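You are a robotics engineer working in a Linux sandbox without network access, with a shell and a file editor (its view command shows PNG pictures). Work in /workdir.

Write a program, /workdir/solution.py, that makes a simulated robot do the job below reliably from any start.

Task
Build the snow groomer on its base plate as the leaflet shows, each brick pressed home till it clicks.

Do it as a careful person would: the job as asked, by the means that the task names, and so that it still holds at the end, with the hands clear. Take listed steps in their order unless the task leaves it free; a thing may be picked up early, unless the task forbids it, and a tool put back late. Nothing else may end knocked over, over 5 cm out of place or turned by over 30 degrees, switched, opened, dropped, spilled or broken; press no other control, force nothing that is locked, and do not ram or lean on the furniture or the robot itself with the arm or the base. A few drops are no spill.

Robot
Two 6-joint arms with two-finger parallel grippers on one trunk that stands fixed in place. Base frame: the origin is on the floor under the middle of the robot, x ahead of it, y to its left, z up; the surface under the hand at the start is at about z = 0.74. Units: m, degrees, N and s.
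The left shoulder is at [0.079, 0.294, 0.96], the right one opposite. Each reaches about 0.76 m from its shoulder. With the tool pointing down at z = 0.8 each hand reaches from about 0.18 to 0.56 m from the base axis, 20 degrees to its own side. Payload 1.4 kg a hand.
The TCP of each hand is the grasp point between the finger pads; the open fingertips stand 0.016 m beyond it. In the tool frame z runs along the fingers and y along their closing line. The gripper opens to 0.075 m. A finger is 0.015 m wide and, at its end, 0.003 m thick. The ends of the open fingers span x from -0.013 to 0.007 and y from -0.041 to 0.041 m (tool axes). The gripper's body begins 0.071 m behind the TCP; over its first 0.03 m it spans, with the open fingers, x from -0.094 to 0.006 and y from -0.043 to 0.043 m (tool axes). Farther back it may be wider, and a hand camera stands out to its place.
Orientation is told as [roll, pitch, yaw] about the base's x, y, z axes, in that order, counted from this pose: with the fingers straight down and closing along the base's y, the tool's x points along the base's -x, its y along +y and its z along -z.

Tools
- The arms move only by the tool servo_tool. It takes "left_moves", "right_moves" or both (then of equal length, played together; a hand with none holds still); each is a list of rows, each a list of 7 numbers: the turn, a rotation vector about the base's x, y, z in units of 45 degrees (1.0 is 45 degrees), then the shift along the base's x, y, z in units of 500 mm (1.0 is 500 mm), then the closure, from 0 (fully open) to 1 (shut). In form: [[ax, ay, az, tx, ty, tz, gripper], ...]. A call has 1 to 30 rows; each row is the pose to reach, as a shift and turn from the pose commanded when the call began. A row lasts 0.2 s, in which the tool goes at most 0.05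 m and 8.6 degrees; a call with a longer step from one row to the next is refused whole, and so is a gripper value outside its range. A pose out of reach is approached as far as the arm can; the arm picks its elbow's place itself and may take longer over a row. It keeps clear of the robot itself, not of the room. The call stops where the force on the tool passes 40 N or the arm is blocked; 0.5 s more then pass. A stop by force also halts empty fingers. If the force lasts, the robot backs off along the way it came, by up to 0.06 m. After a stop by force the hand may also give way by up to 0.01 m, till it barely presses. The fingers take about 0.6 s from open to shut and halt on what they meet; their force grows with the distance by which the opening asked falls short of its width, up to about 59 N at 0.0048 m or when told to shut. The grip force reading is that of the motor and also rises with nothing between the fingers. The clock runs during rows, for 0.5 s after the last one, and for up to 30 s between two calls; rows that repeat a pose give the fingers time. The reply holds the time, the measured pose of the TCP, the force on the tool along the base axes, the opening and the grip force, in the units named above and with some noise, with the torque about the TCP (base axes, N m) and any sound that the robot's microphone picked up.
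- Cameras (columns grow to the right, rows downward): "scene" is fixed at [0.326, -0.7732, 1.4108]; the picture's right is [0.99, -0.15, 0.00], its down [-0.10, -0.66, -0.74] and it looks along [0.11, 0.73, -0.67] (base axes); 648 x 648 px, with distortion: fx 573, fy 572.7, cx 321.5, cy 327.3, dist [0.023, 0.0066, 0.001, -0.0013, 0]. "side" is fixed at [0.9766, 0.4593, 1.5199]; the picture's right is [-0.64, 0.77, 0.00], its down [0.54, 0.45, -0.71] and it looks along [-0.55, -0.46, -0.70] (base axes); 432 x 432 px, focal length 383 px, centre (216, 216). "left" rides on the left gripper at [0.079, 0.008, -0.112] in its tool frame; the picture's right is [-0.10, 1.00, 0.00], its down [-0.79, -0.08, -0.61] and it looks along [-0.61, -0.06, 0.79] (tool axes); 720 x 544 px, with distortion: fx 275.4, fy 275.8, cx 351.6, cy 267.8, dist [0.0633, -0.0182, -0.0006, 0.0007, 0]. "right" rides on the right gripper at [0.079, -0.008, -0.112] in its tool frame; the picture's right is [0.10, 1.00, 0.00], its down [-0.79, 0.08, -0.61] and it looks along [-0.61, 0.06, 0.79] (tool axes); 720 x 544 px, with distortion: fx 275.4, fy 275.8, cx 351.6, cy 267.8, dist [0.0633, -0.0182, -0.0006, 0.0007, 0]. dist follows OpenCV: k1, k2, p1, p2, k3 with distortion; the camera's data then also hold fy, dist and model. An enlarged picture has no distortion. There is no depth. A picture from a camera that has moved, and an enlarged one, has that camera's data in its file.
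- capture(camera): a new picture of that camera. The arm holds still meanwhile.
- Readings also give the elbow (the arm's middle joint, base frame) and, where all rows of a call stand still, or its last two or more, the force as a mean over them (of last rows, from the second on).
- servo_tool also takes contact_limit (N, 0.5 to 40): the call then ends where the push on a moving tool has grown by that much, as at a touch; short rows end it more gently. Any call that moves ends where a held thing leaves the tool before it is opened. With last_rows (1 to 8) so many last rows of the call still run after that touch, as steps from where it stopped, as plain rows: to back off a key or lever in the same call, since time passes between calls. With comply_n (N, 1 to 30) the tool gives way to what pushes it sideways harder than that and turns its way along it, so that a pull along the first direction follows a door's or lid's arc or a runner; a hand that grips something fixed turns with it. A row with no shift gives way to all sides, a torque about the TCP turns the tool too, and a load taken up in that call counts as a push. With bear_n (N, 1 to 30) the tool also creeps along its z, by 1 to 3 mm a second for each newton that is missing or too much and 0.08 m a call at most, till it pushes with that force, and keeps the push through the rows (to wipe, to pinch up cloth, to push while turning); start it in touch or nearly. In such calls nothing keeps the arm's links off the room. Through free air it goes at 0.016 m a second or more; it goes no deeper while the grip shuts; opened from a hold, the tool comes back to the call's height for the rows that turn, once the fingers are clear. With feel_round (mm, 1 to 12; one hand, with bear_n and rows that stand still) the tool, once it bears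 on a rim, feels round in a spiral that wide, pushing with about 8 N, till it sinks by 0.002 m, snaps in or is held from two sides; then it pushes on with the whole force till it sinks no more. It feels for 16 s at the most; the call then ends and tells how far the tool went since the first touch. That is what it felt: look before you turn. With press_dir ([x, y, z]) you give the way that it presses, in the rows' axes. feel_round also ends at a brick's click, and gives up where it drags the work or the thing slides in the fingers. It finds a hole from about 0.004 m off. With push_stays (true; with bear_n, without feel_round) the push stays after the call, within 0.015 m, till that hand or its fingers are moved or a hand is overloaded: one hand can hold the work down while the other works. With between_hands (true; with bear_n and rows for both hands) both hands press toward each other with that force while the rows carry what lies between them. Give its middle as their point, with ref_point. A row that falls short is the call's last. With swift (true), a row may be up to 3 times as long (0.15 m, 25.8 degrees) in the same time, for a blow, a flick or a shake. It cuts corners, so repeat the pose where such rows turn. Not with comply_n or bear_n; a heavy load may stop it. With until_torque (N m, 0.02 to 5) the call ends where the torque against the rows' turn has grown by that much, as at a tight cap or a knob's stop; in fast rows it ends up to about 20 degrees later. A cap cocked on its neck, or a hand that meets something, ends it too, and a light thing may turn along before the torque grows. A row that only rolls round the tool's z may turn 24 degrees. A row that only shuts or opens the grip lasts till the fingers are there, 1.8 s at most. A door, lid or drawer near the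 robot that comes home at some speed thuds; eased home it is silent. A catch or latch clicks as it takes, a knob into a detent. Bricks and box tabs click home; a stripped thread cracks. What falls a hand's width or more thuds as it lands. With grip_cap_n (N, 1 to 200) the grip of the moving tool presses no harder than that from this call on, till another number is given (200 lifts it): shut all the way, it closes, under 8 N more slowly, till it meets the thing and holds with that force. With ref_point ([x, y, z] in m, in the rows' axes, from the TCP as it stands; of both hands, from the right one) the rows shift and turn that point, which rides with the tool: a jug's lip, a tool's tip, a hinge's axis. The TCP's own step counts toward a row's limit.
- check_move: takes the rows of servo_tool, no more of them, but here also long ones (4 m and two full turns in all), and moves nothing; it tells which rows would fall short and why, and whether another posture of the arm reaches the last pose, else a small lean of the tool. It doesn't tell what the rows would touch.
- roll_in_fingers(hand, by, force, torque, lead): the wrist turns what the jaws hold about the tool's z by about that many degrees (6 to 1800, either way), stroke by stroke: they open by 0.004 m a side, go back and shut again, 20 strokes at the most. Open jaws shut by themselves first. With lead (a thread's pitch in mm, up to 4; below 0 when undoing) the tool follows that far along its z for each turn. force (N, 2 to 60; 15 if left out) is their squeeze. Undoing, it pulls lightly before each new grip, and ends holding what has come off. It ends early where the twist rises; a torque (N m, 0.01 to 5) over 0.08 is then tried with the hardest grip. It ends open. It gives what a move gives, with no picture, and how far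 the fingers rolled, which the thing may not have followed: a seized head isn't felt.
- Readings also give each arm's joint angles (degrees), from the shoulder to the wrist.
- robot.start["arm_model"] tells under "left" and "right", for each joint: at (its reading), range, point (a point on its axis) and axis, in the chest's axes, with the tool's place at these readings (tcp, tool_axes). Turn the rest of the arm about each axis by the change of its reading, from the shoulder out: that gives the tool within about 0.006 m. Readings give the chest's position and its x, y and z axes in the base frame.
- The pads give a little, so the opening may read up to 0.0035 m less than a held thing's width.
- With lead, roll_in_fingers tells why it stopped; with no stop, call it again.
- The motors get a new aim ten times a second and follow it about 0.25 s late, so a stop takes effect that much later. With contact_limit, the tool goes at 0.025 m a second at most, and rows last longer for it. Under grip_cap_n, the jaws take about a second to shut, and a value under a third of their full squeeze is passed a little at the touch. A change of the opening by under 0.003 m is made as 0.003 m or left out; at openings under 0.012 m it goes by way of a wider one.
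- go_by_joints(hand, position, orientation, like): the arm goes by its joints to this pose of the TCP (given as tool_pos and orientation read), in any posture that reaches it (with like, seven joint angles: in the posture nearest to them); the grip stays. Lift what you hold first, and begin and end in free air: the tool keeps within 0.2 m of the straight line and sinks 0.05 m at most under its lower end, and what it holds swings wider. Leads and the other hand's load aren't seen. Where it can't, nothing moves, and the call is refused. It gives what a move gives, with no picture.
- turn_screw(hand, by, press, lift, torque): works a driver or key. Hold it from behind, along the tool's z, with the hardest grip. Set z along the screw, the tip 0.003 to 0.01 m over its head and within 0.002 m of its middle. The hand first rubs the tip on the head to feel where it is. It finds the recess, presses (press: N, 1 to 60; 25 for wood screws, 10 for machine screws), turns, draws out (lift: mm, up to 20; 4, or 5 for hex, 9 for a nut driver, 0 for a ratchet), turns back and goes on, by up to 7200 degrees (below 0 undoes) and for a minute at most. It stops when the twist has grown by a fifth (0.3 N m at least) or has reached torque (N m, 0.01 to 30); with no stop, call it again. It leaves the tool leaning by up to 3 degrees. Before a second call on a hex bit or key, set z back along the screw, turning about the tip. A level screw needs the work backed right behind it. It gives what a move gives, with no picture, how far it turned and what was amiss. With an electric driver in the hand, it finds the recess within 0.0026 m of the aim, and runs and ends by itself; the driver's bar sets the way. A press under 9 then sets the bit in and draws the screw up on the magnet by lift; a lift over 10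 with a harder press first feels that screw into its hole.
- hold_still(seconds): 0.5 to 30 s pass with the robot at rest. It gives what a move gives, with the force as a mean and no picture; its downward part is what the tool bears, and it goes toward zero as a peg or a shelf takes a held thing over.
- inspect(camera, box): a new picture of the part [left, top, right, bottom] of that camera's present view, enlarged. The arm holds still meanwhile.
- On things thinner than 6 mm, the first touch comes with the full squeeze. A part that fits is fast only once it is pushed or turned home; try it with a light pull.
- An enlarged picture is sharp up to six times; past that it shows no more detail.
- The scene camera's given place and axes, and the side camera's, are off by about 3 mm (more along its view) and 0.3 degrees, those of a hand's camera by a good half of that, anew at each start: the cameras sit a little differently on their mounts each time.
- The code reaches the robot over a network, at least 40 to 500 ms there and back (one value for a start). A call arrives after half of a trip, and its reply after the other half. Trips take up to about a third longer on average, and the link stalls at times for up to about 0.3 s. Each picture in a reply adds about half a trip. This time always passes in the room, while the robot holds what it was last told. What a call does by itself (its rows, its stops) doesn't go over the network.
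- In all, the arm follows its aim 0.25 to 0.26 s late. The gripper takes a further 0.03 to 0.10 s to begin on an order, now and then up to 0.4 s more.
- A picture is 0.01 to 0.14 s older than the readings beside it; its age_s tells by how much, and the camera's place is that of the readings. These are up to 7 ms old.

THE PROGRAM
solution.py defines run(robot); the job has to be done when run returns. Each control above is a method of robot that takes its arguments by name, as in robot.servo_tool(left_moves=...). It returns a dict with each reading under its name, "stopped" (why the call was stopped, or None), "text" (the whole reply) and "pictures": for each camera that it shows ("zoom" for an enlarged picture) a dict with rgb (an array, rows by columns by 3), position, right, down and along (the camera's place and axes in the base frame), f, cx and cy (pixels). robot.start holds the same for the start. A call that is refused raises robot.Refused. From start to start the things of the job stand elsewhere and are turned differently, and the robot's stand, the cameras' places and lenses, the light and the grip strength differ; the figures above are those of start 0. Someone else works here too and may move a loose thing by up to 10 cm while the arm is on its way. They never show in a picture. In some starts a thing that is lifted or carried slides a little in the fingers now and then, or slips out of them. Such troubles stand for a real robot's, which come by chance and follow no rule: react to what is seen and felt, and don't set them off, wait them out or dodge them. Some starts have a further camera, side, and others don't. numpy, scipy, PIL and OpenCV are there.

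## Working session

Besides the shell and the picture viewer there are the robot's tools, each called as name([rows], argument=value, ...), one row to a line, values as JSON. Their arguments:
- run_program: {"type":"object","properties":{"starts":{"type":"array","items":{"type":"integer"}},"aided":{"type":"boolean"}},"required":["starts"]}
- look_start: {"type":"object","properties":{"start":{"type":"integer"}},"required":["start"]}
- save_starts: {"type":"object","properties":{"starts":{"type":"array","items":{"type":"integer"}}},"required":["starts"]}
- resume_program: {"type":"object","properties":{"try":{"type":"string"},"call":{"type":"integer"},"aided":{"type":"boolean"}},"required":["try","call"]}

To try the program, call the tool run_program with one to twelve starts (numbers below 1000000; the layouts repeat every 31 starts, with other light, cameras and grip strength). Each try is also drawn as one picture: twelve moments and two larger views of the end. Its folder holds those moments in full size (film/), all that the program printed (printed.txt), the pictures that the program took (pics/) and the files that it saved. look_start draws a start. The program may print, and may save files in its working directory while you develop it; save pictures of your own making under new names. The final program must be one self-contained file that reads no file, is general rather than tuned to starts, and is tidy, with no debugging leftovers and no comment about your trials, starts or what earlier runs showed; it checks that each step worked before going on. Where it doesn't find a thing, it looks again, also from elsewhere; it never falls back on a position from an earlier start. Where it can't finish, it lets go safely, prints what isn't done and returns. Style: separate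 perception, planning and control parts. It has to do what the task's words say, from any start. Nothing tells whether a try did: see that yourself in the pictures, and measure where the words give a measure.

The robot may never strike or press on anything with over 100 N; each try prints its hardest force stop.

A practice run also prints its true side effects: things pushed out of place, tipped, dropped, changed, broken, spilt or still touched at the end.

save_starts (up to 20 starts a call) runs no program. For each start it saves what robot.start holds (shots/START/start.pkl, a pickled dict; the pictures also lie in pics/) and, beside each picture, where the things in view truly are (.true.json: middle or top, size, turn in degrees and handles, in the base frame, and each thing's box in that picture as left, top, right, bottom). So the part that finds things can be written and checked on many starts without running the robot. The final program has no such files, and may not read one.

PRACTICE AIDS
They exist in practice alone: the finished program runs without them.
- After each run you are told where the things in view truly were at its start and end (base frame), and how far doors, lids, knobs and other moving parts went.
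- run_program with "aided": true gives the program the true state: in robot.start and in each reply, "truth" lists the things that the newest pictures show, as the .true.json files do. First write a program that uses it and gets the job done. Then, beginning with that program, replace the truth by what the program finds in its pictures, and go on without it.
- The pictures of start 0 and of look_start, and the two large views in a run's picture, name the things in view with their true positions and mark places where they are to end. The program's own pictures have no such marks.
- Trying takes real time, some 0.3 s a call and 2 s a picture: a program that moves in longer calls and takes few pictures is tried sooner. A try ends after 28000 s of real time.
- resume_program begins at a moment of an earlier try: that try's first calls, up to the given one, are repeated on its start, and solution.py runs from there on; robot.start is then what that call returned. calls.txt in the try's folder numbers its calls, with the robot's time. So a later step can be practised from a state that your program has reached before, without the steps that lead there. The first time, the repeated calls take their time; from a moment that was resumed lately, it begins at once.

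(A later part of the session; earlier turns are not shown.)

run_program(starts=[192,194,196,197,198,199,200,201])

```text
start 192: the program ran to its end; ended at 1192 s after 694 calls; force stops 0; side effects: none; picture: runs/045_start192/film.png
truly, at the start (base frame, m): light blue base plate middle [0.499, -0.118, 0.745], turned -6.0 degrees; yellow two-by-four sloped brick middle [0.371, -0.261, 0.752], turned -12.0 degrees; grey two-by-four brick middle [0.442, 0.37, 0.752], turned -10.0 degrees; black two-by-two sloped brick middle [0.651, -0.586, 0.752], turned -141.0 degrees; black two-by-two sloped brick middle [0.405, -0.416, 0.752], turned 30.0 degrees; black two-by-four brick middle [0.45, -0.276, 0.752], turned 90.0 degrees; black two-by-four brick middle [0.561, 0.082, 0.752], turned 58.0 degrees; red two-by-six brick middle [0.54, 0.255, 0.752], turned 75.0 degrees; yellow one-by-two brick middle [0.626, 0.016, 0.752], turned -161.0 degrees; yellow one-by-two brick middle [0.574, 0.149, 0.752], turned 167.0 degrees; red two-by-six brick middle [0.496, -0.436, 0.752], turned -87.0 degrees; white two-by-four brick middle [0.411, 0.203, 0.752], turned 43.0 degrees; red two-by-four sloped brick middle [0.734, -0.385, 0.752], turned 147.0 degrees; red two-by-four building plate middle [0.577, -0.271, 0.745], turned 56.0 degrees; orange round brick middle [0.376, 0.054, 0.752], turned -144.0 degrees; grey round brick middle [0.365, -0.07, 0.752], turned 56.0 degrees
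truly, at the end (base frame, m): light blue base plate middle [0.465, -0.144, 0.745], turned -30.0 degrees; yellow two-by-four sloped brick middle [0.396, -0.104, 0.758], turned 150.0 degrees; grey two-by-four brick middle [0.534, -0.184, 0.758], turned 60.0 degrees; black two-by-two sloped brick middle [0.421, -0.156, 0.758], turned 150.0 degrees; black two-by-two sloped brick middle [0.453, -0.101, 0.758], turned 150.0 degrees; black two-by-four brick middle [0.495, -0.125, 0.758], turned -30.0 degrees; black two-by-four brick middle [0.463, -0.18, 0.758], turned 150.0 degrees; red two-by-six brick middle [0.493, -0.16, 0.777], turned -120.0 degrees; yellow one-by-two brick middle [0.428, -0.16, 0.777], turned -120.0 degrees; yellow one-by-two brick middle [0.46, -0.105, 0.777], turned -120.0 degrees; red two-by-six brick middle [0.465, -0.144, 0.777], turned 60.0 degrees; white two-by-four brick middle [0.465, -0.144, 0.796], turned 60.0 degrees; red two-by-four sloped brick middle [0.493, -0.16, 0.797], turned -30.0 degrees; red two-by-four building plate middle [0.465, -0.144, 0.809], turned 60.0 degrees; orange round brick middle [0.465, -0.144, 0.822], turned 60.0 degrees; grey round brick middle [0.498, -0.136, 0.816], turned -102.0 degrees

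start 194: the program ran to its end; ended at 1480 s after 818 calls; force stops 0; side effects: none; picture: runs/045_start194/film.png
truly, at the start (base frame, m): light blue base plate middle [0.596, -0.054, 0.745], turned -100.0 degrees; yellow two-by-four sloped brick middle [0.425, 0.142, 0.752], turned 99.0 degrees; grey two-by-four brick middle [0.579, 0.157, 0.752], turned 48.0 degrees; black two-by-two sloped brick middle [0.614, -0.318, 0.752], turned -79.0 degrees; black two-by-two sloped brick middle [0.372, -0.055, 0.752], turned 126.0 degrees; black two-by-four brick middle [0.408, -0.388, 0.752], turned 59.0 degrees; black two-by-four brick middle [0.446, -0.068, 0.752], turned -62.0 degrees; red two-by-six brick middle [0.414, 0.343, 0.752], turned 76.0 degrees; yellow one-by-two brick middle [0.657, 0.314, 0.752], turned 106.0 degrees; yellow one-by-two brick middle [0.371, 0.239, 0.752], turned -126.0 degrees; red two-by-six brick middle [0.577, -0.209, 0.752], turned 180.0 degrees; white two-by-four brick middle [0.399, 0.031, 0.752], turned -168.0 degrees; red two-by-four sloped brick middle [0.551, -0.504, 0.752], turned 29.0 degrees; red two-by-four building plate middle [0.528, -0.355, 0.745], turned -66.0 degrees; orange round brick middle [0.493, 0.223, 0.752], turned 169.0 degrees; grey round brick middle [0.372, 0.187, 0.752], turned 170.0 degrees
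truly, at the end (base frame, m): light blue base plate middle [0.409, -0.212, 0.745], turned -107.0 degrees; yellow two-by-four sloped brick middle [0.385, -0.288, 0.758], turned -107.0 degrees; grey two-by-four brick middle [0.433, -0.136, 0.758], turned -17.0 degrees; black two-by-two sloped brick middle [0.43, -0.252, 0.758], turned -107.0 degrees; black two-by-two sloped brick middle [0.369, -0.233, 0.758], turned -107.0 degrees; black two-by-four brick middle [0.383, -0.187, 0.758], turned 72.0 degrees; black two-by-four brick middle [0.444, -0.206, 0.758], turned 73.0 degrees; red two-by-six brick middle [0.419, -0.182, 0.777], turned 162.0 degrees; yellow one-by-two brick middle [0.432, -0.245, 0.777], turned 163.0 degrees; yellow one-by-two brick middle [0.371, -0.225, 0.777], turned 162.0 degrees; red two-by-six brick middle [0.409, -0.212, 0.777], turned 163.0 degrees; white two-by-four brick middle [0.409, -0.212, 0.797], turned 162.0 degrees; red two-by-four sloped brick middle [0.419, -0.182, 0.796], turned 73.0 degrees; red two-by-four building plate middle [0.409, -0.213, 0.809], turned -17.0 degrees; orange round brick middle [0.409, -0.213, 0.822], turned 72.0 degrees; grey round brick middle [0.393, -0.182, 0.816], turned 98.0 degrees
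the black 2x2 slope isn't where it was

start 196: the program ran to its end; ended at 2076 s after 1139 calls; force stops 30, the hardest at 46 N; side effects: none; picture: runs/045_start196/film.png
truly, at the start (base frame, m): light blue base plate middle [0.505, 0.102, 0.745], turned 5.0 degrees; yellow two-by-four sloped brick middle [0.491, -0.354, 0.752], turned 55.0 degrees; grey two-by-four brick middle [0.532, 0.252, 0.752], turned 173.0 degrees; black two-by-two sloped brick middle [0.605, -0.366, 0.752], turned -71.0 degrees; black two-by-two sloped brick middle [0.602, -0.197, 0.752], turned -94.0 degrees; black two-by-four brick middle [0.424, -0.127, 0.752], turned -93.0 degrees; black two-by-four brick middle [0.496, -0.023, 0.752], turned -102.0 degrees; red two-by-six brick middle [0.687, 0.283, 0.752], turned 52.0 degrees; yellow one-by-two brick middle [0.367, -0.065, 0.752], turned -113.0 degrees; yellow one-by-two brick middle [0.495, 0.324, 0.752], turned -6.0 degrees; red two-by-six brick middle [0.491, -0.126, 0.752], turned -70.0 degrees; white two-by-four brick middle [0.374, -0.204, 0.752], turned -17.0 degrees; red two-by-four sloped brick middle [0.58, -0.271, 0.752], turned -84.0 degrees; red two-by-four building plate middle [0.411, -0.434, 0.745], turned -76.0 degrees; orange round brick middle [0.515, 0.391, 0.752], turned -63.0 degrees; grey round brick middle [0.481, 0.471, 0.752], turned 37.0 degrees
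truly, at the end (base frame, m): light blue base plate middle [0.454, 0.153, 0.745], turned 4.0 degrees; yellow two-by-four sloped brick middle [0.374, 0.147, 0.758], turned -176.0 degrees; grey two-by-four brick middle [0.534, 0.158, 0.758], turned 94.0 degrees; black two-by-two sloped brick middle [0.42, 0.182, 0.758], turned -176.0 degrees; black two-by-two sloped brick middle [0.424, 0.119, 0.758], turned -176.0 degrees; black two-by-four brick middle [0.472, 0.122, 0.758], turned -176.0 degrees; black two-by-four brick middle [0.468, 0.186, 0.758], turned -176.0 degrees; red two-by-six brick middle [0.486, 0.155, 0.777], turned 94.0 degrees; yellow one-by-two brick middle [0.432, 0.119, 0.777], turned -86.0 degrees; yellow one-by-two brick middle [0.428, 0.183, 0.777], turned -87.0 degrees; red two-by-six brick middle [0.454, 0.153, 0.777], turned -86.0 degrees; white two-by-four brick middle [0.454, 0.153, 0.796], turned 94.0 degrees; red two-by-four sloped brick middle [0.486, 0.155, 0.796], turned 4.0 degrees; red two-by-four building plate middle [0.454, 0.153, 0.809], turned 94.0 degrees; orange round brick middle [0.454, 0.153, 0.822], turned -176.0 degrees; grey round brick middle [0.476, 0.178, 0.816], turned 8.0 degrees
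the black 2x2 slope slipped out of the left hand
not done: 1 of the bricks on the plate didn't click

start 197: the program ran to its end; ended at 1107 s after 647 calls; force stops 0; side effects: none; picture: runs/045_start197/film.png
truly, at the start (base frame, m): light blue base plate middle [0.466, 0.049, 0.745], turned -138.0 degrees; yellow two-by-four sloped brick middle [0.573, -0.266, 0.752], turned 90.0 degrees; grey two-by-four brick middle [0.389, 0.559, 0.752], turned 90.0 degrees; black two-by-two sloped brick middle [0.665, -0.284, 0.752], turned -12.0 degrees; black two-by-two sloped brick middle [0.466, -0.212, 0.752], turned -175.0 degrees; black two-by-four brick middle [0.443, -0.403, 0.752], turned -30.0 degrees; black two-by-four brick middle [0.503, 0.435, 0.752], turned 50.0 degrees; red two-by-six brick middle [0.374, 0.391, 0.752], turned -96.0 degrees; yellow one-by-two brick middle [0.622, 0.27, 0.752], turned -19.0 degrees; yellow one-by-two brick middle [0.554, 0.336, 0.752], turned -112.0 degrees; red two-by-six brick middle [0.389, -0.175, 0.752], turned -89.0 degrees; white two-by-four brick middle [0.643, 0.144, 0.752], turned -80.0 degrees; red two-by-four sloped brick middle [0.435, -0.297, 0.752], turned 100.0 degrees; red two-by-four building plate middle [0.578, -0.153, 0.745], turned 150.0 degrees; orange round brick middle [0.389, 0.216, 0.752], turned 108.0 degrees; grey round brick middle [0.458, 0.271, 0.752], turned 160.0 degrees
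truly, at the end (base frame, m): light blue base plate middle [0.461, 0.053, 0.745], turned -137.0 degrees; yellow two-by-four sloped brick middle [0.402, -0.001, 0.758], turned -137.0 degrees; grey two-by-four brick middle [0.52, 0.107, 0.758], turned -47.0 degrees; black two-by-two sloped brick middle [0.459, 0.008, 0.758], turned -137.0 degrees; black two-by-two sloped brick middle [0.416, 0.055, 0.758], turned -137.0 degrees; black two-by-four brick middle [0.495, 0.04, 0.758], turned -137.0 degrees; black two-by-four brick middle [0.451, 0.087, 0.758], turned 43.0 degrees; red two-by-six brick middle [0.461, 0.053, 0.777], turned 133.0 degrees; yellow one-by-two brick middle [0.465, 0.013, 0.777], turned -47.0 degrees; yellow one-by-two brick middle [0.422, 0.06, 0.777], turned 133.0 degrees; red two-by-six brick middle [0.485, 0.074, 0.777], turned 133.0 degrees; white two-by-four brick middle [0.461, 0.053, 0.796], turned -47.0 degrees; red two-by-four sloped brick middle [0.485, 0.074, 0.797], turned 43.0 degrees; red two-by-four building plate middle [0.461, 0.053, 0.809], turned -47.0 degrees; orange round brick middle [0.461, 0.053, 0.822], turned -48.0 degrees; grey round brick middle [0.463, 0.087, 0.816], turned -173.0 degrees

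start 198: the program ran to its end; ended at 1033 s after 638 calls; force stops 0; side effects: none; picture: runs/045_start198/film.png
truly, at the start (base frame, m): light blue base plate middle [0.552, -0.203, 0.745], turned 29.0 degrees; yellow two-by-four sloped brick middle [0.392, -0.027, 0.752], turned 98.0 degrees; grey two-by-four brick middle [0.534, 0.192, 0.752], turned 88.0 degrees; black two-by-two sloped brick middle [0.406, -0.435, 0.752], turned -12.0 degrees; black two-by-two sloped brick middle [0.441, -0.365, 0.752], turned -101.0 degrees; black two-by-four brick middle [0.563, -0.407, 0.752], turned 18.0 degrees; black two-by-four brick middle [0.387, 0.055, 0.752], turned -89.0 degrees; red two-by-six brick middle [0.438, 0.245, 0.752], turned -28.0 degrees; yellow one-by-two brick middle [0.304, 0.262, 0.752], turned 129.0 degrees; yellow one-by-two brick middle [0.521, -0.042, 0.752], turned 2.0 degrees; red two-by-six brick middle [0.382, -0.531, 0.752], turned 87.0 degrees; white two-by-four brick middle [0.415, 0.138, 0.752], turned 57.0 degrees; red two-by-four sloped brick middle [0.375, -0.292, 0.752], turned 11.0 degrees; red two-by-four building plate middle [0.504, -0.487, 0.745], turned 3.0 degrees; orange round brick middle [0.326, -0.197, 0.752], turned -93.0 degrees; grey round brick middle [0.454, 0.072, 0.752], turned 8.0 degrees
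truly, at the end (base frame, m): light blue base plate middle [0.498, -0.233, 0.745], turned 91.0 degrees; yellow two-by-four sloped brick middle [0.499, -0.313, 0.758], turned -89.0 degrees; grey two-by-four brick middle [0.496, -0.153, 0.758], turned -179.0 degrees; black two-by-two sloped brick middle [0.53, -0.265, 0.758], turned -89.0 degrees; black two-by-two sloped brick middle [0.466, -0.266, 0.758], turned -89.0 degrees; black two-by-four brick middle [0.529, -0.217, 0.758], turned 91.0 degrees; black two-by-four brick middle [0.465, -0.218, 0.758], turned -89.0 degrees; red two-by-six brick middle [0.497, -0.201, 0.777], turned -179.0 degrees; yellow one-by-two brick middle [0.53, -0.257, 0.777], turned 1.0 degrees; yellow one-by-two brick middle [0.466, -0.258, 0.777], turned 1.0 degrees; red two-by-six brick middle [0.498, -0.233, 0.777], turned -179.0 degrees; white two-by-four brick middle [0.498, -0.233, 0.797], turned 1.0 degrees; red two-by-four sloped brick middle [0.497, -0.201, 0.797], turned 91.0 degrees; red two-by-four building plate middle [0.498, -0.233, 0.809], turned -179.0 degrees; orange round brick middle [0.498, -0.234, 0.822], turned -179.0 degrees; grey round brick middle [0.473, -0.21, 0.816], turned -54.0 degrees
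the right hand touched something on its way down

start 199: the program ran to its end; ended at 1201 s after 717 calls; force stops 0; side effects: none; picture: runs/045_start199/film.png
truly, at the start (base frame, m): light blue base plate middle [0.535, -0.019, 0.745], turned -87.0 degrees; yellow two-by-four sloped brick middle [0.405, 0.19, 0.752], turned -59.0 degrees; grey two-by-four brick middle [0.645, 0.149, 0.752], turned 6.0 degrees; black two-by-two sloped brick middle [0.399, -0.297, 0.752], turned 7.0 degrees; black two-by-two sloped brick middle [0.411, 0.009, 0.752], turned 63.0 degrees; black two-by-four brick middle [0.634, -0.411, 0.752], turned -75.0 degrees; black two-by-four brick middle [0.553, 0.229, 0.752], turned -50.0 degrees; red two-by-six brick middle [0.72, 0.253, 0.752], turned 101.0 degrees; yellow one-by-two brick middle [0.387, 0.336, 0.752], turned -157.0 degrees; yellow one-by-two brick middle [0.369, 0.083, 0.752], turned -124.0 degrees; red two-by-six brick middle [0.45, -0.214, 0.752], turned -95.0 degrees; white two-by-four brick middle [0.392, 0.453, 0.752], turned 12.0 degrees; red two-by-four sloped brick middle [0.561, -0.189, 0.752], turned 85.0 degrees; red two-by-four building plate middle [0.53, -0.305, 0.745], turned -177.0 degrees; orange round brick middle [0.503, 0.309, 0.752], turned -46.0 degrees; grey round brick middle [0.491, 0.178, 0.752], turned -113.0 degrees
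truly, at the end (base frame, m): light blue base plate middle [0.442, -0.059, 0.745], turned -76.0 degrees; yellow two-by-four sloped brick middle [0.423, 0.018, 0.758], turned 104.0 degrees; grey two-by-four brick middle [0.461, -0.137, 0.758], turned -166.0 degrees; black two-by-two sloped brick middle [0.465, -0.021, 0.758], turned 104.0 degrees; black two-by-two sloped brick middle [0.403, -0.036, 0.758], turned 104.0 degrees; black two-by-four brick middle [0.476, -0.067, 0.758], turned 104.0 degrees; black two-by-four brick middle [0.414, -0.083, 0.758], turned -76.0 degrees; red two-by-six brick middle [0.449, -0.091, 0.777], turned 14.0 degrees; yellow one-by-two brick middle [0.405, -0.044, 0.777], turned -166.0 degrees; yellow one-by-two brick middle [0.467, -0.028, 0.777], turned -166.0 degrees; red two-by-six brick middle [0.442, -0.059, 0.777], turned 14.0 degrees; white two-by-four brick middle [0.442, -0.059, 0.796], turned 14.0 degrees; red two-by-four sloped brick middle [0.449, -0.09, 0.797], turned -76.0 degrees; red two-by-four building plate middle [0.442, -0.059, 0.809], turned -166.0 degrees; orange round brick middle [0.442, -0.059, 0.822], turned -76.0 degrees; grey round brick middle [0.47, -0.077, 0.816], turned 17.0 degrees
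the red 2x4 plate isn't where it was

start 200: the program ran to its end; ended at 1136 s after 681 calls; force stops 0; side effects: none; picture: runs/045_start200/film.png
truly, at the start (base frame, m): light blue base plate middle [0.487, -0.054, 0.745], turned 96.0 degrees; yellow two-by-four sloped brick middle [0.36, -0.115, 0.752], turned -121.0 degrees; grey two-by-four brick middle [0.473, 0.374, 0.752], turned 98.0 degrees; black two-by-two sloped brick middle [0.442, -0.33, 0.752], turned -83.0 degrees; black two-by-two sloped brick middle [0.553, -0.314, 0.752], turned -10.0 degrees; black two-by-four brick middle [0.639, -0.132, 0.752], turned 60.0 degrees; black two-by-four brick middle [0.622, 0.157, 0.752], turned -89.0 degrees; red two-by-six brick middle [0.582, 0.338, 0.752], turned 125.0 degrees; yellow one-by-two brick middle [0.416, 0.45, 0.752], turned 2.0 degrees; yellow one-by-two brick middle [0.545, 0.149, 0.752], turned 156.0 degrees; red two-by-six brick middle [0.601, 0.035, 0.752], turned -86.0 degrees; white two-by-four brick middle [0.398, 0.114, 0.752], turned -36.0 degrees; red two-by-four sloped brick middle [0.442, -0.223, 0.752], turned 25.0 degrees; red two-by-four building plate middle [0.457, -0.457, 0.745], turned 128.0 degrees; orange round brick middle [0.388, 0.374, 0.752], turned -176.0 degrees; grey round brick middle [0.444, 0.294, 0.752], turned 72.0 degrees
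truly, at the end (base frame, m): light blue base plate middle [0.457, -0.061, 0.745], turned 120.0 degrees; yellow two-by-four sloped brick middle [0.497, -0.131, 0.758], turned -60.0 degrees; grey two-by-four brick middle [0.417, 0.008, 0.758], turned 30.0 degrees; black two-by-two sloped brick middle [0.445, -0.105, 0.758], turned -60.0 degrees; black two-by-two sloped brick middle [0.5, -0.073, 0.758], turned -60.0 degrees; black two-by-four brick middle [0.421, -0.063, 0.758], turned 120.0 degrees; black two-by-four brick middle [0.477, -0.031, 0.758], turned -60.0 degrees; red two-by-six brick middle [0.441, -0.033, 0.777], turned -150.0 degrees; yellow one-by-two brick middle [0.441, -0.098, 0.777], turned -150.0 degrees; yellow one-by-two brick middle [0.496, -0.066, 0.777], turned 30.0 degrees; red two-by-six brick middle [0.457, -0.061, 0.777], turned -150.0 degrees; white two-by-four brick middle [0.457, -0.061, 0.797], turned -150.0 degrees; red two-by-four sloped brick middle [0.441, -0.033, 0.797], turned 120.0 degrees; red two-by-four building plate middle [0.457, -0.061, 0.809], turned 30.0 degrees; orange round brick middle [0.457, -0.061, 0.822], turned 120.0 degrees; grey round brick middle [0.424, -0.052, 0.816], turned 17.0 degrees
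the black 2x2 slope isn't where it was

start 201: the program ran to its end; ended at 1228 s after 752 calls; force stops 2, the hardest at 41 N; side effects: none; picture: runs/045_start201/film.png
truly, at the start (base frame, m): light blue base plate middle [0.549, -0.213, 0.745], turned -179.0 degrees; yellow two-by-four sloped brick middle [0.382, -0.242, 0.752], turned 24.0 degrees; grey two-by-four brick middle [0.396, 0.064, 0.752], turned -138.0 degrees; black two-by-two sloped brick middle [0.425, -0.53, 0.752], turned -14.0 degrees; black two-by-two sloped brick middle [0.453, -0.456, 0.752], turned -157.0 degrees; black two-by-four brick middle [0.342, -0.46, 0.752], turned 7.0 degrees; black two-by-four brick middle [0.501, 0.337, 0.752], turned -22.0 degrees; red two-by-six brick middle [0.562, 0.229, 0.752], turned -98.0 degrees; yellow one-by-two brick middle [0.409, 0.282, 0.752], turned -93.0 degrees; yellow one-by-two brick middle [0.429, -0.026, 0.752], turned 75.0 degrees; red two-by-six brick middle [0.382, -0.352, 0.752], turned -100.0 degrees; white two-by-four brick middle [0.548, 0.056, 0.752], turned 135.0 degrees; red two-by-four sloped brick middle [0.487, -0.385, 0.752], turned -137.0 degrees; red two-by-four building plate middle [0.521, -0.096, 0.745], turned 163.0 degrees; orange round brick middle [0.386, -0.119, 0.752], turned 93.0 degrees; grey round brick middle [0.315, -0.114, 0.752], turned 52.0 degrees
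truly, at the end (base frame, m): light blue base plate middle [0.443, -0.256, 0.745], turned 178.0 degrees; yellow two-by-four sloped brick middle [0.363, -0.253, 0.758], turned 178.0 degrees; grey two-by-four brick middle [0.523, -0.259, 0.758], turned 88.0 degrees; black two-by-two sloped brick middle [0.41, -0.287, 0.758], turned 178.0 degrees; black two-by-two sloped brick middle [0.412, -0.223, 0.758], turned 178.0 degrees; black two-by-four brick middle [0.46, -0.224, 0.758], turned -2.0 degrees; black two-by-four brick middle [0.458, -0.288, 0.758], turned -2.0 degrees; red two-by-six brick middle [0.475, -0.257, 0.777], turned 88.0 degrees; yellow one-by-two brick middle [0.418, -0.287, 0.777], turned -92.0 degrees; yellow one-by-two brick middle [0.42, -0.223, 0.777], turned 88.0 degrees; red two-by-six brick middle [0.443, -0.256, 0.777], turned -92.0 degrees; white two-by-four brick middle [0.443, -0.256, 0.797], turned -92.0 degrees; red two-by-four sloped brick middle [0.475, -0.257, 0.797], turned -2.0 degrees; red two-by-four building plate middle [0.443, -0.256, 0.809], turned -92.0 degrees; orange round brick middle [0.443, -0.256, 0.822], turned -2.0 degrees; grey round brick middle [0.468, -0.233, 0.816], turned 43.0 degrees
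```

```bash
cd /workdir; cat dev/show.sh; grep -n "STEP\|heard\|DONE\|MISHAP\|PRESUMED\|CAPPED\|FINISH\|short" runs/045_start196/trace.txt | cut -c1-170 | head -150
```

```text
#!/bin/bash
# usage: show.sh RUN_START [from [to]]  -- compact trace
f=$(ls -d /workdir/runs/$1*)/trace.txt
awk -F'[][]' -v a=${2:-0} -v b=${3:-99999} '$2+0>=a && $2+0<=b' $f | grep -v "${SKIP:-held 0.[6-9]\|model 0.[6-9]\|near 0.[6-9]}" | sed "s/  */ /g; s/~ {.bear_n[^}]*}/~/; s/it sank and bears again, or is held from two sides/SANK/; s/ T -\?[0-9][^d]*dt/ dt/; s/the \(left\|right\) tool went since the first touch/went/; s/ | off/ off/; s/ sc / s /" | cut -c1-${W:-130}
22:[48] STEP drag left 0/25t cost 3.5 from [0.505 0.102] to [0.45 0.15] t=107
28:[64] STEP BUILD grey 2x4 brick left 10/32 cost 0.8 from [0.531 0.255] to [-0.08  0.  ] t=146
77:[113]       ~ {}  heard: click
82:[117]    DONE short 0 q [ 19.  54.  63.  57.  78. -68.]
83:[117] STEP relay yellow 2x4 slope right 0/64 cost 5.4 from [ 0.491 -0.356] to [0.41 0.01] t=223
89:[133] STEP BUILD yellow 2x4 slope left 0/64 cost 0.7 from [0.411 0.011] to [0.08 0.  ] t=257
120:[171]       ~ {}  heard: click
125:[175]    DONE short 0 q [ 23.  31. 105.  41.  88.  27.]
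126:[175] STEP relay black 2x2 slope right 40/32 cost 5.1 from [ 0.606 -0.369] to [0.41 0.01] t=321
132:[192] STEP BUILD black 2x2 slope left 0/32 cost 0.2 from [0.413 0.013] to [ 0.032 -0.032] t=356
138:[204] MISHAP the black 2x2 slope slipped out of the left hand
141:[209] STEP BUILD black 2x2 slope left 10/32 cost 1.5 from [0.43  0.063] to [ 0.032 -0.032] t=402
152:[224]       ~ {}  heard: click
156:[227]    DONE short 0 q [ 17.  28. 108.  31.  92.  21.]
157:[227] STEP relay black 2x2 slope right 30/32 cost 5.9 from [ 0.603 -0.2  ] to [0.41 0.01] t=432
163:[243] STEP BUILD black 2x2 slope left 10/32 cost 0.8 from [0.411 0.01 ] to [0.032 0.032] t=466
183:[270]       ~ {}  heard: click
188:[275]    DONE short 0 q [26. 34. 97. 37. 93. 30.]
189:[275] STEP BUILD black 2x4 brick left -10/32 cost 3.4 from [ 0.497 -0.025] to [-0.016 -0.032] t=516
210:[305]       ~ {}  heard: click
215:[309]    DONE short 0 q [13. 57. 59. 70. 85. 17.]
216:[309] STEP relay black 2x4 brick right 10/32 cost 3.5 from [ 0.425 -0.129] to [ 0.45 -0.01] t=565
222:[326] STEP BUILD black 2x4 brick left 0/32 cost 0.2 from [ 0.451 -0.012] to [-0.016  0.032] t=600
238:[352]       ~ {}  heard: click
243:[356]    DONE short 0 q [22. 52. 68. 57. 88. 26.]
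244:[356] STEP BUILD yellow 1x2 brick left 0/32 cost 0.0 from [0.494 0.327] to [ 0.024 -0.032] t=648
255:[371]       ~ {}  heard: click
259:[374]    DONE short 0 q [16. 37. 90. 49. 88. 19.]
260:[374] STEP BUILD yellow 1x2 brick left 0/16 cost 0.2 from [ 0.367 -0.068] to [0.024 0.032] t=682
276:[394]       ~ {}  heard: click
280:[397]    DONE short 0 q [ 32.  39.  85.  52.  87. -53.]
281:[397] STEP relay red 2x6 brick right 0/32 cost 4.0 from [ 0.492 -0.128] to [ 0.41 -0.07] t=720
287:[416] STEP BUILD red 2x6 brick left 0/32 cost 0.8 from [ 0.409 -0.071] to [0. 0.] t=763
312:[455]       ~ {}  heard: pop
314:[456]       ~ {}  heard: click
320:[461]    DONE short 1 q [ 26.  39.  86.  51.  87. -59.]
329:[473]    short 1
338:[485]    short 1
347:[497]    short 1
356:[509]    short 1
365:[521]    short 1
376:[535]    short 1
385:[547]    short 1
394:[559]    short 1
403:[571]    short 1
412:[582]    short 1
421:[594]    short 1
430:[605]    short 1
439:[617]    short 1
448:[629]    short 1
457:[641]    short 1
458:[641] STEP relay red 2x6 brick left 55/32 cost 8.0 from [0.687 0.286] to [0.57 0.31] t=1163
464:[656] STEP BUILD red 2x6 brick left 0/25t cost 2.1 from [0.568 0.308] to [-0.032  0.   ] t=1190
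482:[686]       ~ {}  heard: click
487:[691]    DONE short 1 q [ 25.  43.  76.  57.  88. -61.]
488:[691] STEP relay white 2x4 brick right 0/32 cost 3.4 from [ 0.374 -0.206] to [ 0.39 -0.09] t=1245
494:[708] STEP BUILD white 2x4 brick left 0/32 cost 0.2 from [ 0.39  -0.091] to [0. 0.] t=1280
513:[740]       ~ {}  heard: click
518:[744]    DONE short 1 q [ 27.  36.  86.  54.  87. -60.]
519:[744] STEP relay red 2x4 plate right 0/32 cost 4.2 from [ 0.411 -0.437] to [ 0.39 -0.09] t=1341
525:[762] STEP BUILD red 2x4 plate left 0/32 cost 0.5 from [ 0.39  -0.088] to [0. 0.] t=1380
547:[793]       ~ {}  heard: click
553:[798]    DONE short 1 q [ 27.  36.  84.  57.  87. -59.]
554:[798] STEP relay red 2x4 slope right 20/32 cost 5.5 from [ 0.58  -0.273] to [ 0.39 -0.09] t=1444
560:[816] STEP BUILD red 2x4 slope left 0/64 cost 0.7 from [ 0.39  -0.092] to [-0.032  0.   ] t=1482
584:[852]       ~ {}  heard: click
589:[856]    DONE short 1 q [18. 50. 63. 64. 88. 22.]
590:[856] STEP BUILD grey round brick left 0/16 cost 0.5 from [0.479 0.473] to [-0.024 -0.024] t=1557
652:[919]       ~ {}  heard: click
656:[922]    DONE short 1 q [15. 44. 69. 64. 88. 19.]
657:[922] STEP BUILD orange round brick left 0/32 cost 0.0 from [0.515 0.394] to [0. 0.] t=1662
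676:[955]       ~ {}  heard: click
680:[958]    DONE short 1 q [ 26.  36.  82.  58.  88. -60.]
689:[970]    short 1
698:[981]    short 1
707:[993]    short 1
716:[1005]    short 1
725:[1017]    short 1
734:[1030]    short 1
743:[1042]    short 1
752:[1055]    short 1
761:[1067]    short 1
770:[1079]    short 1
779:[1091]    short 1
788:[1103]    short 1
797:[1114]    short 1
806:[1126]    short 1
815:[1138]    short 1
816:[1139] FINISH built 15 home 14 t=2076 plate 454.1 152.9 741.0 -0.0 -0.0 -176.3
```

```bash
cd /workdir && for s in 192 194 197 198 199 200 201; do echo == $s; grep  "pop\|TAMP\|MISHAP\|PRESUMED\|CAPPED\|FINISH" runs/045_start$s/trace.txt | cut -c1-150; done
```

```text
== 192
[694] FINISH built 15 home 15 t=1192 plate 465.0 -142.6 740.8 0.0 0.0 150.0
== 194
[228] MISHAP the black 2x2 slope isn't where it was
[302]       ~ {}  heard: click, pop
[303]       ~ {}  heard: click, pop
[307] TAMP right [25. 32. 47.] -10/14t
[804]       ~ {}  heard: pop
[806] TAMP right [ -7.  -0. 111.] -10/14t
[818] FINISH built 15 home 15 t=1480 plate 406.7 -212.3 741.1 -0.0 -0.0 -107.2
== 197
[647] FINISH built 15 home 15 t=1107 plate 461.0 51.2 741.7 -0.0 -0.0 -137.7
== 198
[563] MISHAP the right hand touched something on its way down
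[638] FINISH built 15 home 15 t=1032 plate 496.9 -232.7 739.8 0.0 0.0 -88.8
== 199
[371]       ~ {}  heard: click, pop
[372]       ~ {}  heard: click, pop
[374]       ~ {}  heard: click, pop, click
[375]       ~ {}  heard: pop
[378] TAMP right [ 24. -32.  65.] 0/14t
[532] MISHAP the red 2x4 plate isn't where it was
[717] FINISH built 15 home 15 t=1201 plate 444.1 -60.0 739.9 0.0 0.0 103.8
== 200
[242] MISHAP the black 2x2 slope isn't where it was
[681] FINISH built 15 home 15 t=1136 plate 455.6 -63.2 740.8 0.0 0.0 -60.6
== 201
[476] TAMP right [-0.  7. 66.] -10/14t
[744]       ~ {}  heard: click, pop
[752] FINISH built 15 home 15 t=1228 plate 443.1 -257.2 739.7 0.0 0.0 178.1
```

```bash
cd /workdir && W=170 dev/show.sh 045_start196 416 500; echo ......; W=170 dev/show.sh 045_start196 500 641 | grep "TAMP\|~"
```

```text
[416] STEP BUILD red 2x6 brick left 0/32 cost 0.8 from [ 0.409 -0.071] to [0. 0.] t=763
[424] shut 30.6 -2.1 -0.2 0.3 -0.3 0.1 0.5
[429] Ew 0.6 -3.2 37.0 0.3 0.2 -0.3 off 3.57 s 0.77 0.73 F 2.7 -0.8 -1.1
[431] E 3.3 1.5 31.2 0.1 -0.3 0.3 off 3.72 s 0.77 0.70 F -0.3 -0.2 0.0
[433] E 1.6 4.0 6.8 0.1 -0.2 0.2 off 4.44 s 0.77 0.69 F -3.2 1.1 0.9
[435] E 0.5 3.5 5.6 0.2 -0.1 0.1 off 3.52 s 0.77 0.70 F 1.0 -0.9 -0.6
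[437] E -0.4 0.8 5.0 0.2 -0.1 -0.1 off 0.90 s 0.77 0.69 F 2.0 -1.6 0.4
[439] E 2.0 -1.0 6.5 0.0 -0.4 -0.2 off 2.33 s 0.77 0.71 F -1.4 1.5 -0.4
[441] E 0.0 -0.9 6.0 0.2 -0.2 -0.1 off 0.98 s 0.77 0.70 F 2.9 -0.7 -0.7
[443] E 0.3 -0.9 6.6 0.1 -0.2 -0.1 off 1.03 s 0.77 0.70 F 2.4 -1.7 -1.1
[445] E 0.2 -0.9 6.7 0.1 -0.3 -0.1 off 1.01 s 0.77 0.71 F 2.0 -1.0 0.1
[447] E -0.0 -0.6 7.4 0.1 -0.3 -0.1 off 0.64 s 0.77 0.71 F -0.7 -0.2 0.2
[447] LAND -0.0 -0.6 7.4 T2.0
[448] n 0.0 0.0 -5.0 -> -0.6 -0.6 5.2 lead 0.8 -2.1 -1.0 F 0.3
[449] Et -0.2 -0.3 5.9 0.1 -0.2 -0.0 off 0.41 s 0.77 0.71 F -1.9 1.0 0.3
[449] rub aim 0.0 T2.0
[450] n 2.3 0.0 -1.5 -> 1.0 -1.4 4.2 lead 1.7 -1.4 -0.9 F 0.4
[451] n -3.1 0.0 -0.6 -> 0.6 -1.3 3.1 lead -1.0 -1.5 -0.6 F 5.0
[452] Et -0.0 -0.1 3.1 -0.0 -0.6 -0.1 off 0.17 s 0.77 0.70 F 3.4 -2.5 5.0
[453] press 18 F -1.3 -0.1 15.8 T -0.08 -0.03 -0.01
[454] press 30 F 0.5 -0.5 24.5 T -0.06 0.08 0.01
[455] ~ {} heard: pop
[455] press 36 F 4.5 -2.8 32.1 T 0.16 0.52 0.14
[456] ~ {} heard: click
[456] press 18 F 0.9 -0.8 21.9 T 0.01 0.17 0.02
[457] Et 0.0 -0.1 -0.1 -0.3 -0.4 -0.1 off 0.17 s 0.77 0.71 F 0.9 -0.8 21.9
[457] RELEASE full F 0.9 -0.8 21.9
[458] press 12 F 4.1 -2.4 14.9 T 0.11 0.24 0.08
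[461] DONE short 1 q [ 26. 39. 86. 51. 87. -59.]
[461] TAMP left [-0. 7. 66.] -10/14t
[467] press 18 F 1.4 -2.5 20.2 T -0.06 0.11 0.06
[468] press 30 F 0.2 -1.2 27.9 T -0.02 0.06 0.05
[469] press 36 F -0.6 -0.4 30.6 T 0.0 0.01 -0.03
[470] ~ {} the force on the tool passed its limit at 42 N (the readings are from after the stop)
[470] press 46 F -1.0 0.3 10.7 T 0.04 0.04 -0.09
[471] ease F 1.7 -1.5 6.6 T -0.05 0.05 0.0
[473] short 1
[473] TAMP left [ 8. -0. 65.] 0/14t
[479] press 18 F 2.7 -2.3 20.7 T 0.29 0.07 0.02
[480] press 30 F 2.6 -1.0 27.5 T 0.36 0.13 -0.01
[481] press 36 F 2.4 -1.7 31.3 T 0.31 0.11 -0.04
[482] ~ {} the force on the tool passed its limit at 41 N (the readings are from after the stop)
[482] press 46 F 3.4 -1.7 18.2 T 0.22 0.06 -0.05
[483] ease F -3.5 0.8 0.3 T 0.01 -0.02 -0.01
[485] short 1
[485] TAMP left [-8. 0. 66.] 10/14t
[491] press 18 F 1.3 -0.1 20.1 T 0.07 0.15 -0.02
[492] press 30 F 0.7 -0.6 26.8 T 0.01 0.14 -0.02
[493] press 36 F 2.2 -1.8 31.8 T -0.1 0.15 0.01
[494] ~ {} the force on the tool passed its limit at 45 N (the readings are from after the stop)
[494] press 46 F 0.3 1.1 16.9 T 0.12 0.11 0.02
[495] ease F 1.5 1.8 3.3 T 0.01 0.01 -0.02
[497] short 1
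[497] TAMP left [ 0. 40. 66.] 10/14t
......
[506] ~ {} the force on the tool passed its limit at 42 N (the readings are from after the stop)
[509] TAMP left [ -0. -41. 66.] -10/14t
[518] ~ {} the force on the tool passed its limit at 43 N (the readings are from after the stop)
[523] TAMP left [24. 32. 65.] 0/14t
[532] ~ {} the force on the tool passed its limit at 44 N (the readings are from after the stop)
[535] TAMP left [ 24. -32. 65.] 0/14t
[544] ~ {} the force on the tool passed its limit at 46 N (the readings are from after the stop)
[547] TAMP left [-24. 32. 47.] 10/14t
[556] ~ {} the force on the tool passed its limit at 42 N (the readings are from after the stop)
[559] TAMP left [-32. 40. 47.] 10/14t
[568] ~ {} the force on the tool passed its limit at 43 N (the readings are from after the stop)
[571] TAMP left [-24. -32. 47.] 10/14t
[580] ~ {} the force on the tool passed its limit at 44 N (the readings are from after the stop)
[582] TAMP left [-32. -23. 47.] -10/14t
[591] ~ {} the force on the tool passed its limit at 43 N (the readings are from after the stop)
[594] TAMP left [73. -0. 47.] -10/14t
[603] ~ {} the force on the tool passed its limit at 41 N (the readings are from after the stop)
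[605] TAMP left [73. 16. 47.] -10/14t
[614] ~ {} the force on the tool passed its limit at 42 N (the readings are from after the stop)
[617] TAMP left [-80. -7. 47.] -10/14t
[626] ~ {} the force on the tool passed its limit at 45 N (the readings are from after the stop)
[629] TAMP left [-72. 0. 47.] 10/14t
[638] ~ {} the force on the tool passed its limit at 44 N (the readings are from after the stop)
```

```bash
cd /workdir && W=170 dev/show.sh 045_start194 285 320; echo .....;  W=170 dev/show.sh 045_start194 790 818; echo .....; W=170 dev/show.sh 045_start199 360 392; echo ....;  W=170 dev/show.sh 045_start201 735 752
```

```text
[285] Et -0.8 0.4 4.0 -0.1 0.1 -0.3 off 0.87 s 0.57 0.74 F -1.6 -1.1 6.2
[285] rub aim 0.0 T2.0
[286] n -1.3 -0.6 1.0 -> -1.3 -0.6 4.5 lead -6.6 2.8 -2.5 F 6.3
[287] n 3.4 0.0 1.0 -> -1.2 -0.3 4.8 lead -3.6 2.5 -1.7 F 3.5
[288] n 3.3 0.0 0.6 -> -0.9 -0.1 5.0 lead -0.8 2.4 -1.4 F 0.8
[290] held 0.57 -0.0 0.0 -0.0 0.0 0.0 0.0
[290] Et -0.8 0.9 4.0 -0.7 -0.1 -0.3 off 0.92 s 0.57 0.74 F -3.2 -1.3 0.8
[290] rub aim 0.6 T2.0
[291] n 2.9 -0.0 -0.5 -> -0.9 0.9 3.8 lead 1.6 1.4 -1.7 F 4.3
[292] n 3.0 0.0 0.9 -> 1.6 -0.1 3.2 lead 2.2 2.4 -0.1 F -0.3
[293] Et 0.1 0.3 3.2 -1.5 -0.6 -0.4 off 0.34 s 0.57 0.75 F -5.5 -0.7 -0.3
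[294] n -1.5 0.0 0.0 -> -0.1 -0.4 3.3 lead 0.5 2.2 -0.2 F 1.9
[295] press 18 F 3.9 0.6 13.8 T -0.03 0.07 0.0
[296] press 30 F 0.9 1.0 26.3 T 0.06 -0.17 0.04
[297] press 36 F 3.3 0.2 31.4 T -0.14 -0.26 -0.06
[298] press 18 F 0.7 -1.0 24.3 T 0.01 -0.25 0.05
[300] held 0.59 0.0 0.0 0.1 0.0 0.1 0.0
[300] Et -0.1 0.2 0.2 -1.5 0.4 -0.6 off 0.27 s 0.59 0.75 F 0.7 -1.0 24.3
[301] press 99 F 1.2 -0.2 28.9 T -0.06 -0.3 0.02
[302] ~ {} heard: click, pop
[302] press 99 F -0.9 -1.5 32.2 T -0.09 -0.28 0.02
[302] RELEASE full F -0.9 -1.5 32.2
[303] ~ {} heard: click, pop
[303] press 12 F -2.6 -1.7 20.8 T 0.05 -0.14 0.04
[304] press 12 F -4.1 -1.8 14.2 T 0.07 -0.09 0.03
[307] DONE short 1 q [ 18. 43. 83. 45. 91. -55.]
[307] TAMP right [25. 32. 47.] -10/14t
[312] ~ {} heard: click
[313] ease F 3.0 0.8 6.1 T 0.06 0.12 -0.01
[315] short 0
[315] STEP BUILD black 2x4 brick right 0/32 cost 0.2 from [ 0.411 -0.389] to [-0.016 -0.032] t=578
.....
[794] Ew -0.2 1.3 31.7 -0.0 0.1 0.7 off 1.32 s 0.66 0.73 F 3.0 1.1 0.2
[796] E 0.1 1.5 18.1 0.1 0.1 -0.1 off 1.47 s 0.66 0.69 F 0.0 -0.5 0.8
[798] E 0.3 1.2 7.1 0.1 0.1 -0.2 off 1.21 s 0.66 0.68 F -0.1 0.3 1.6
[800] E -0.2 0.3 6.7 0.0 0.1 -0.3 off 0.46 s 0.66 0.70 F -2.6 -0.1 0.8
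[800] LAND -0.2 0.3 6.7 T2.0
[801] n 0.1 0.0 -4.3 -> 0.3 0.0 3.1 lead -0.6 -0.3 -0.2 F 2.8
[802] Et 0.1 -0.1 3.4 0.2 0.1 -0.3 off 0.25 s 0.66 0.70 F 0.4 0.1 2.8
[803] ~ {} heard: click
[803] press 18 F 3.9 0.8 13.8 T -0.01 0.31 0.09
[803] RELEASE full F 3.9 0.8 13.8
[804] ~ {} heard: pop
[806] DONE short 1 q [ 14. 23. 100. 47. 93. 34.]
[806] TAMP right [ -7. -0. 111.] -10/14t
[812] ~ {} heard: click
[812] press 18 F 0.0 0.7 18.1 T 0.06 0.24 -0.03
[815] ease F -1.6 0.5 6.6 T -0.02 0.07 -0.02
[817] short 0
[818] FINISH built 15 home 15 t=1480 plate 406.7 -212.3 741.1 -0.0 -0.0 -107.2
[818] END cpu 261 MB 636
.....
[360] n 2.2 -1.1 0.4 -> 0.2 1.9 4.4 lead 3.8 -3.1 -3.6 F 2.1
[361] n 1.9 0.0 0.0 -> 2.8 1.0 4.7 lead 3.2 -2.2 -3.6 F -0.4
[362] n -4.0 0.0 -1.1 -> 2.4 0.8 4.8 lead -0.2 -2.0 -4.7 F 3.1
[363] Et 3.4 1.0 4.4 0.7 0.0 -0.2 off 3.56 s 0.81 0.78 F 5.1 2.4 3.1
[363] rub aim 0.0 T2.0
[364] n -4.0 -0.9 0.4 -> 1.8 1.0 4.4 lead -3.4 -2.3 -4.1 F 2.6
[365] n -3.9 0.0 0.2 -> 0.2 0.9 4.7 lead -5.7 -2.2 -4.0 F 3.0
[366] n -2.3 0.0 0.4 -> -3.8 1.4 4.4 lead -4.0 -2.6 -3.2 F 1.7
[367] Et -2.1 2.3 4.4 1.5 0.6 -0.3 off 3.16 s 0.81 0.80 F 2.5 2.2 1.7
[367] rub aim 0.0 T2.0
[368] n 4.0 -1.9 -0.1 -> -4.9 0.7 4.1 lead 2.0 -2.4 -2.7 F 0.7
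[369] n 4.0 0.0 -0.5 -> -0.3 1.0 3.5 lead 1.4 -2.7 -2.4 F 0.6
[370] Et -0.4 -0.2 3.7 0.3 0.2 -0.5 off 0.47 s 0.81 0.79 F -5.1 -2.9 0.6
[371] ~ {} heard: click, pop
[371] press 18 F -0.4 0.3 17.6 T -0.14 0.11 -0.03
[372] ~ {} heard: click, pop
[372] press 30 F 1.3 2.1 27.3 T -0.26 0.24 0.02
[373] press 36 F -0.1 2.3 34.1 T -0.21 0.19 0.0
[374] ~ {} heard: click, pop, click
[374] press 18 F -0.2 1.8 21.3 T -0.15 0.11 0.0
[374] RELEASE full F -0.2 1.8 21.3
[375] ~ {} heard: pop
[375] press 12 F 1.0 1.5 12.5 T -0.12 0.06 0.0
[378] DONE short 1 q [ 28. 52. 65. 65. 90. 105.]
[378] TAMP right [ 24. -32. 65.] 0/14t
[383] ~ {} heard: click
[384] ease F -3.0 -3.0 5.1 T 0.01 -0.1 -0.01
[386] short 0
[386] STEP BUILD yellow 1x2 brick left 10/32 cost 0.6 from [0.388 0.338] to [0.024 0.032] t=657
....
[736] E 0.3 0.6 6.3 -0.0 0.0 -0.0 off 0.63 s 0.76 0.76 F -0.3 0.5 0.6
[736] LAND 0.3 0.6 6.3 T2.0
[737] n -0.2 0.0 -3.9 -> 2.1 0.2 3.8 lead -1.6 -0.8 -0.7 F 0.8
[738] Et 1.3 0.3 4.1 0.1 0.0 -0.1 off 1.34 s 0.76 0.76 F -0.9 0.6 0.8
[738] rub aim 0.0 T2.0
[739] n -3.4 -0.0 -0.5 -> 1.7 1.2 3.9 lead -4.7 -1.3 -1.3 F 3.8
[740] n -3.8 0.0 0.7 -> -0.8 0.7 3.9 lead -5.9 -0.8 -0.6 F 1.1
[741] n -1.3 0.0 -0.4 -> -0.9 0.5 3.7 lead -7.1 -0.7 -0.9 F 2.7
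[742] Et -0.2 -0.1 3.3 1.1 0.2 -0.3 off 0.27 s 0.76 0.76 F 4.4 1.6 2.7
[743] n 5.0 0.0 0.0 -> 1.1 0.5 3.1 lead -2.5 -1.2 -0.7 F -0.1
[744] ~ {} heard: click, pop
[744] press 18 F 0.1 1.1 17.9 T -0.02 0.08 -0.02
[745] press 30 F 3.7 0.4 26.9 T 0.01 0.35 -0.02
[746] press 36 F 2.9 2.8 33.7 T -0.03 0.24 0.06
[747] ~ {} heard: click
[747] press 18 F 1.6 0.2 22.5 T -0.04 0.1 0.0
[747] RELEASE full F 1.6 0.2 22.5
[748] press 12 F -1.2 0.9 12.0 T 0.0 0.0 -0.01
[751] DONE short 0 q [ 0. 29. 94. 58. 92. 93.]
[752] FINISH built 15 home 15 t=1228 plate 443.1 -257.2 739.7 0.0 0.0 178.1
[752] END cpu 235 MB 523
```

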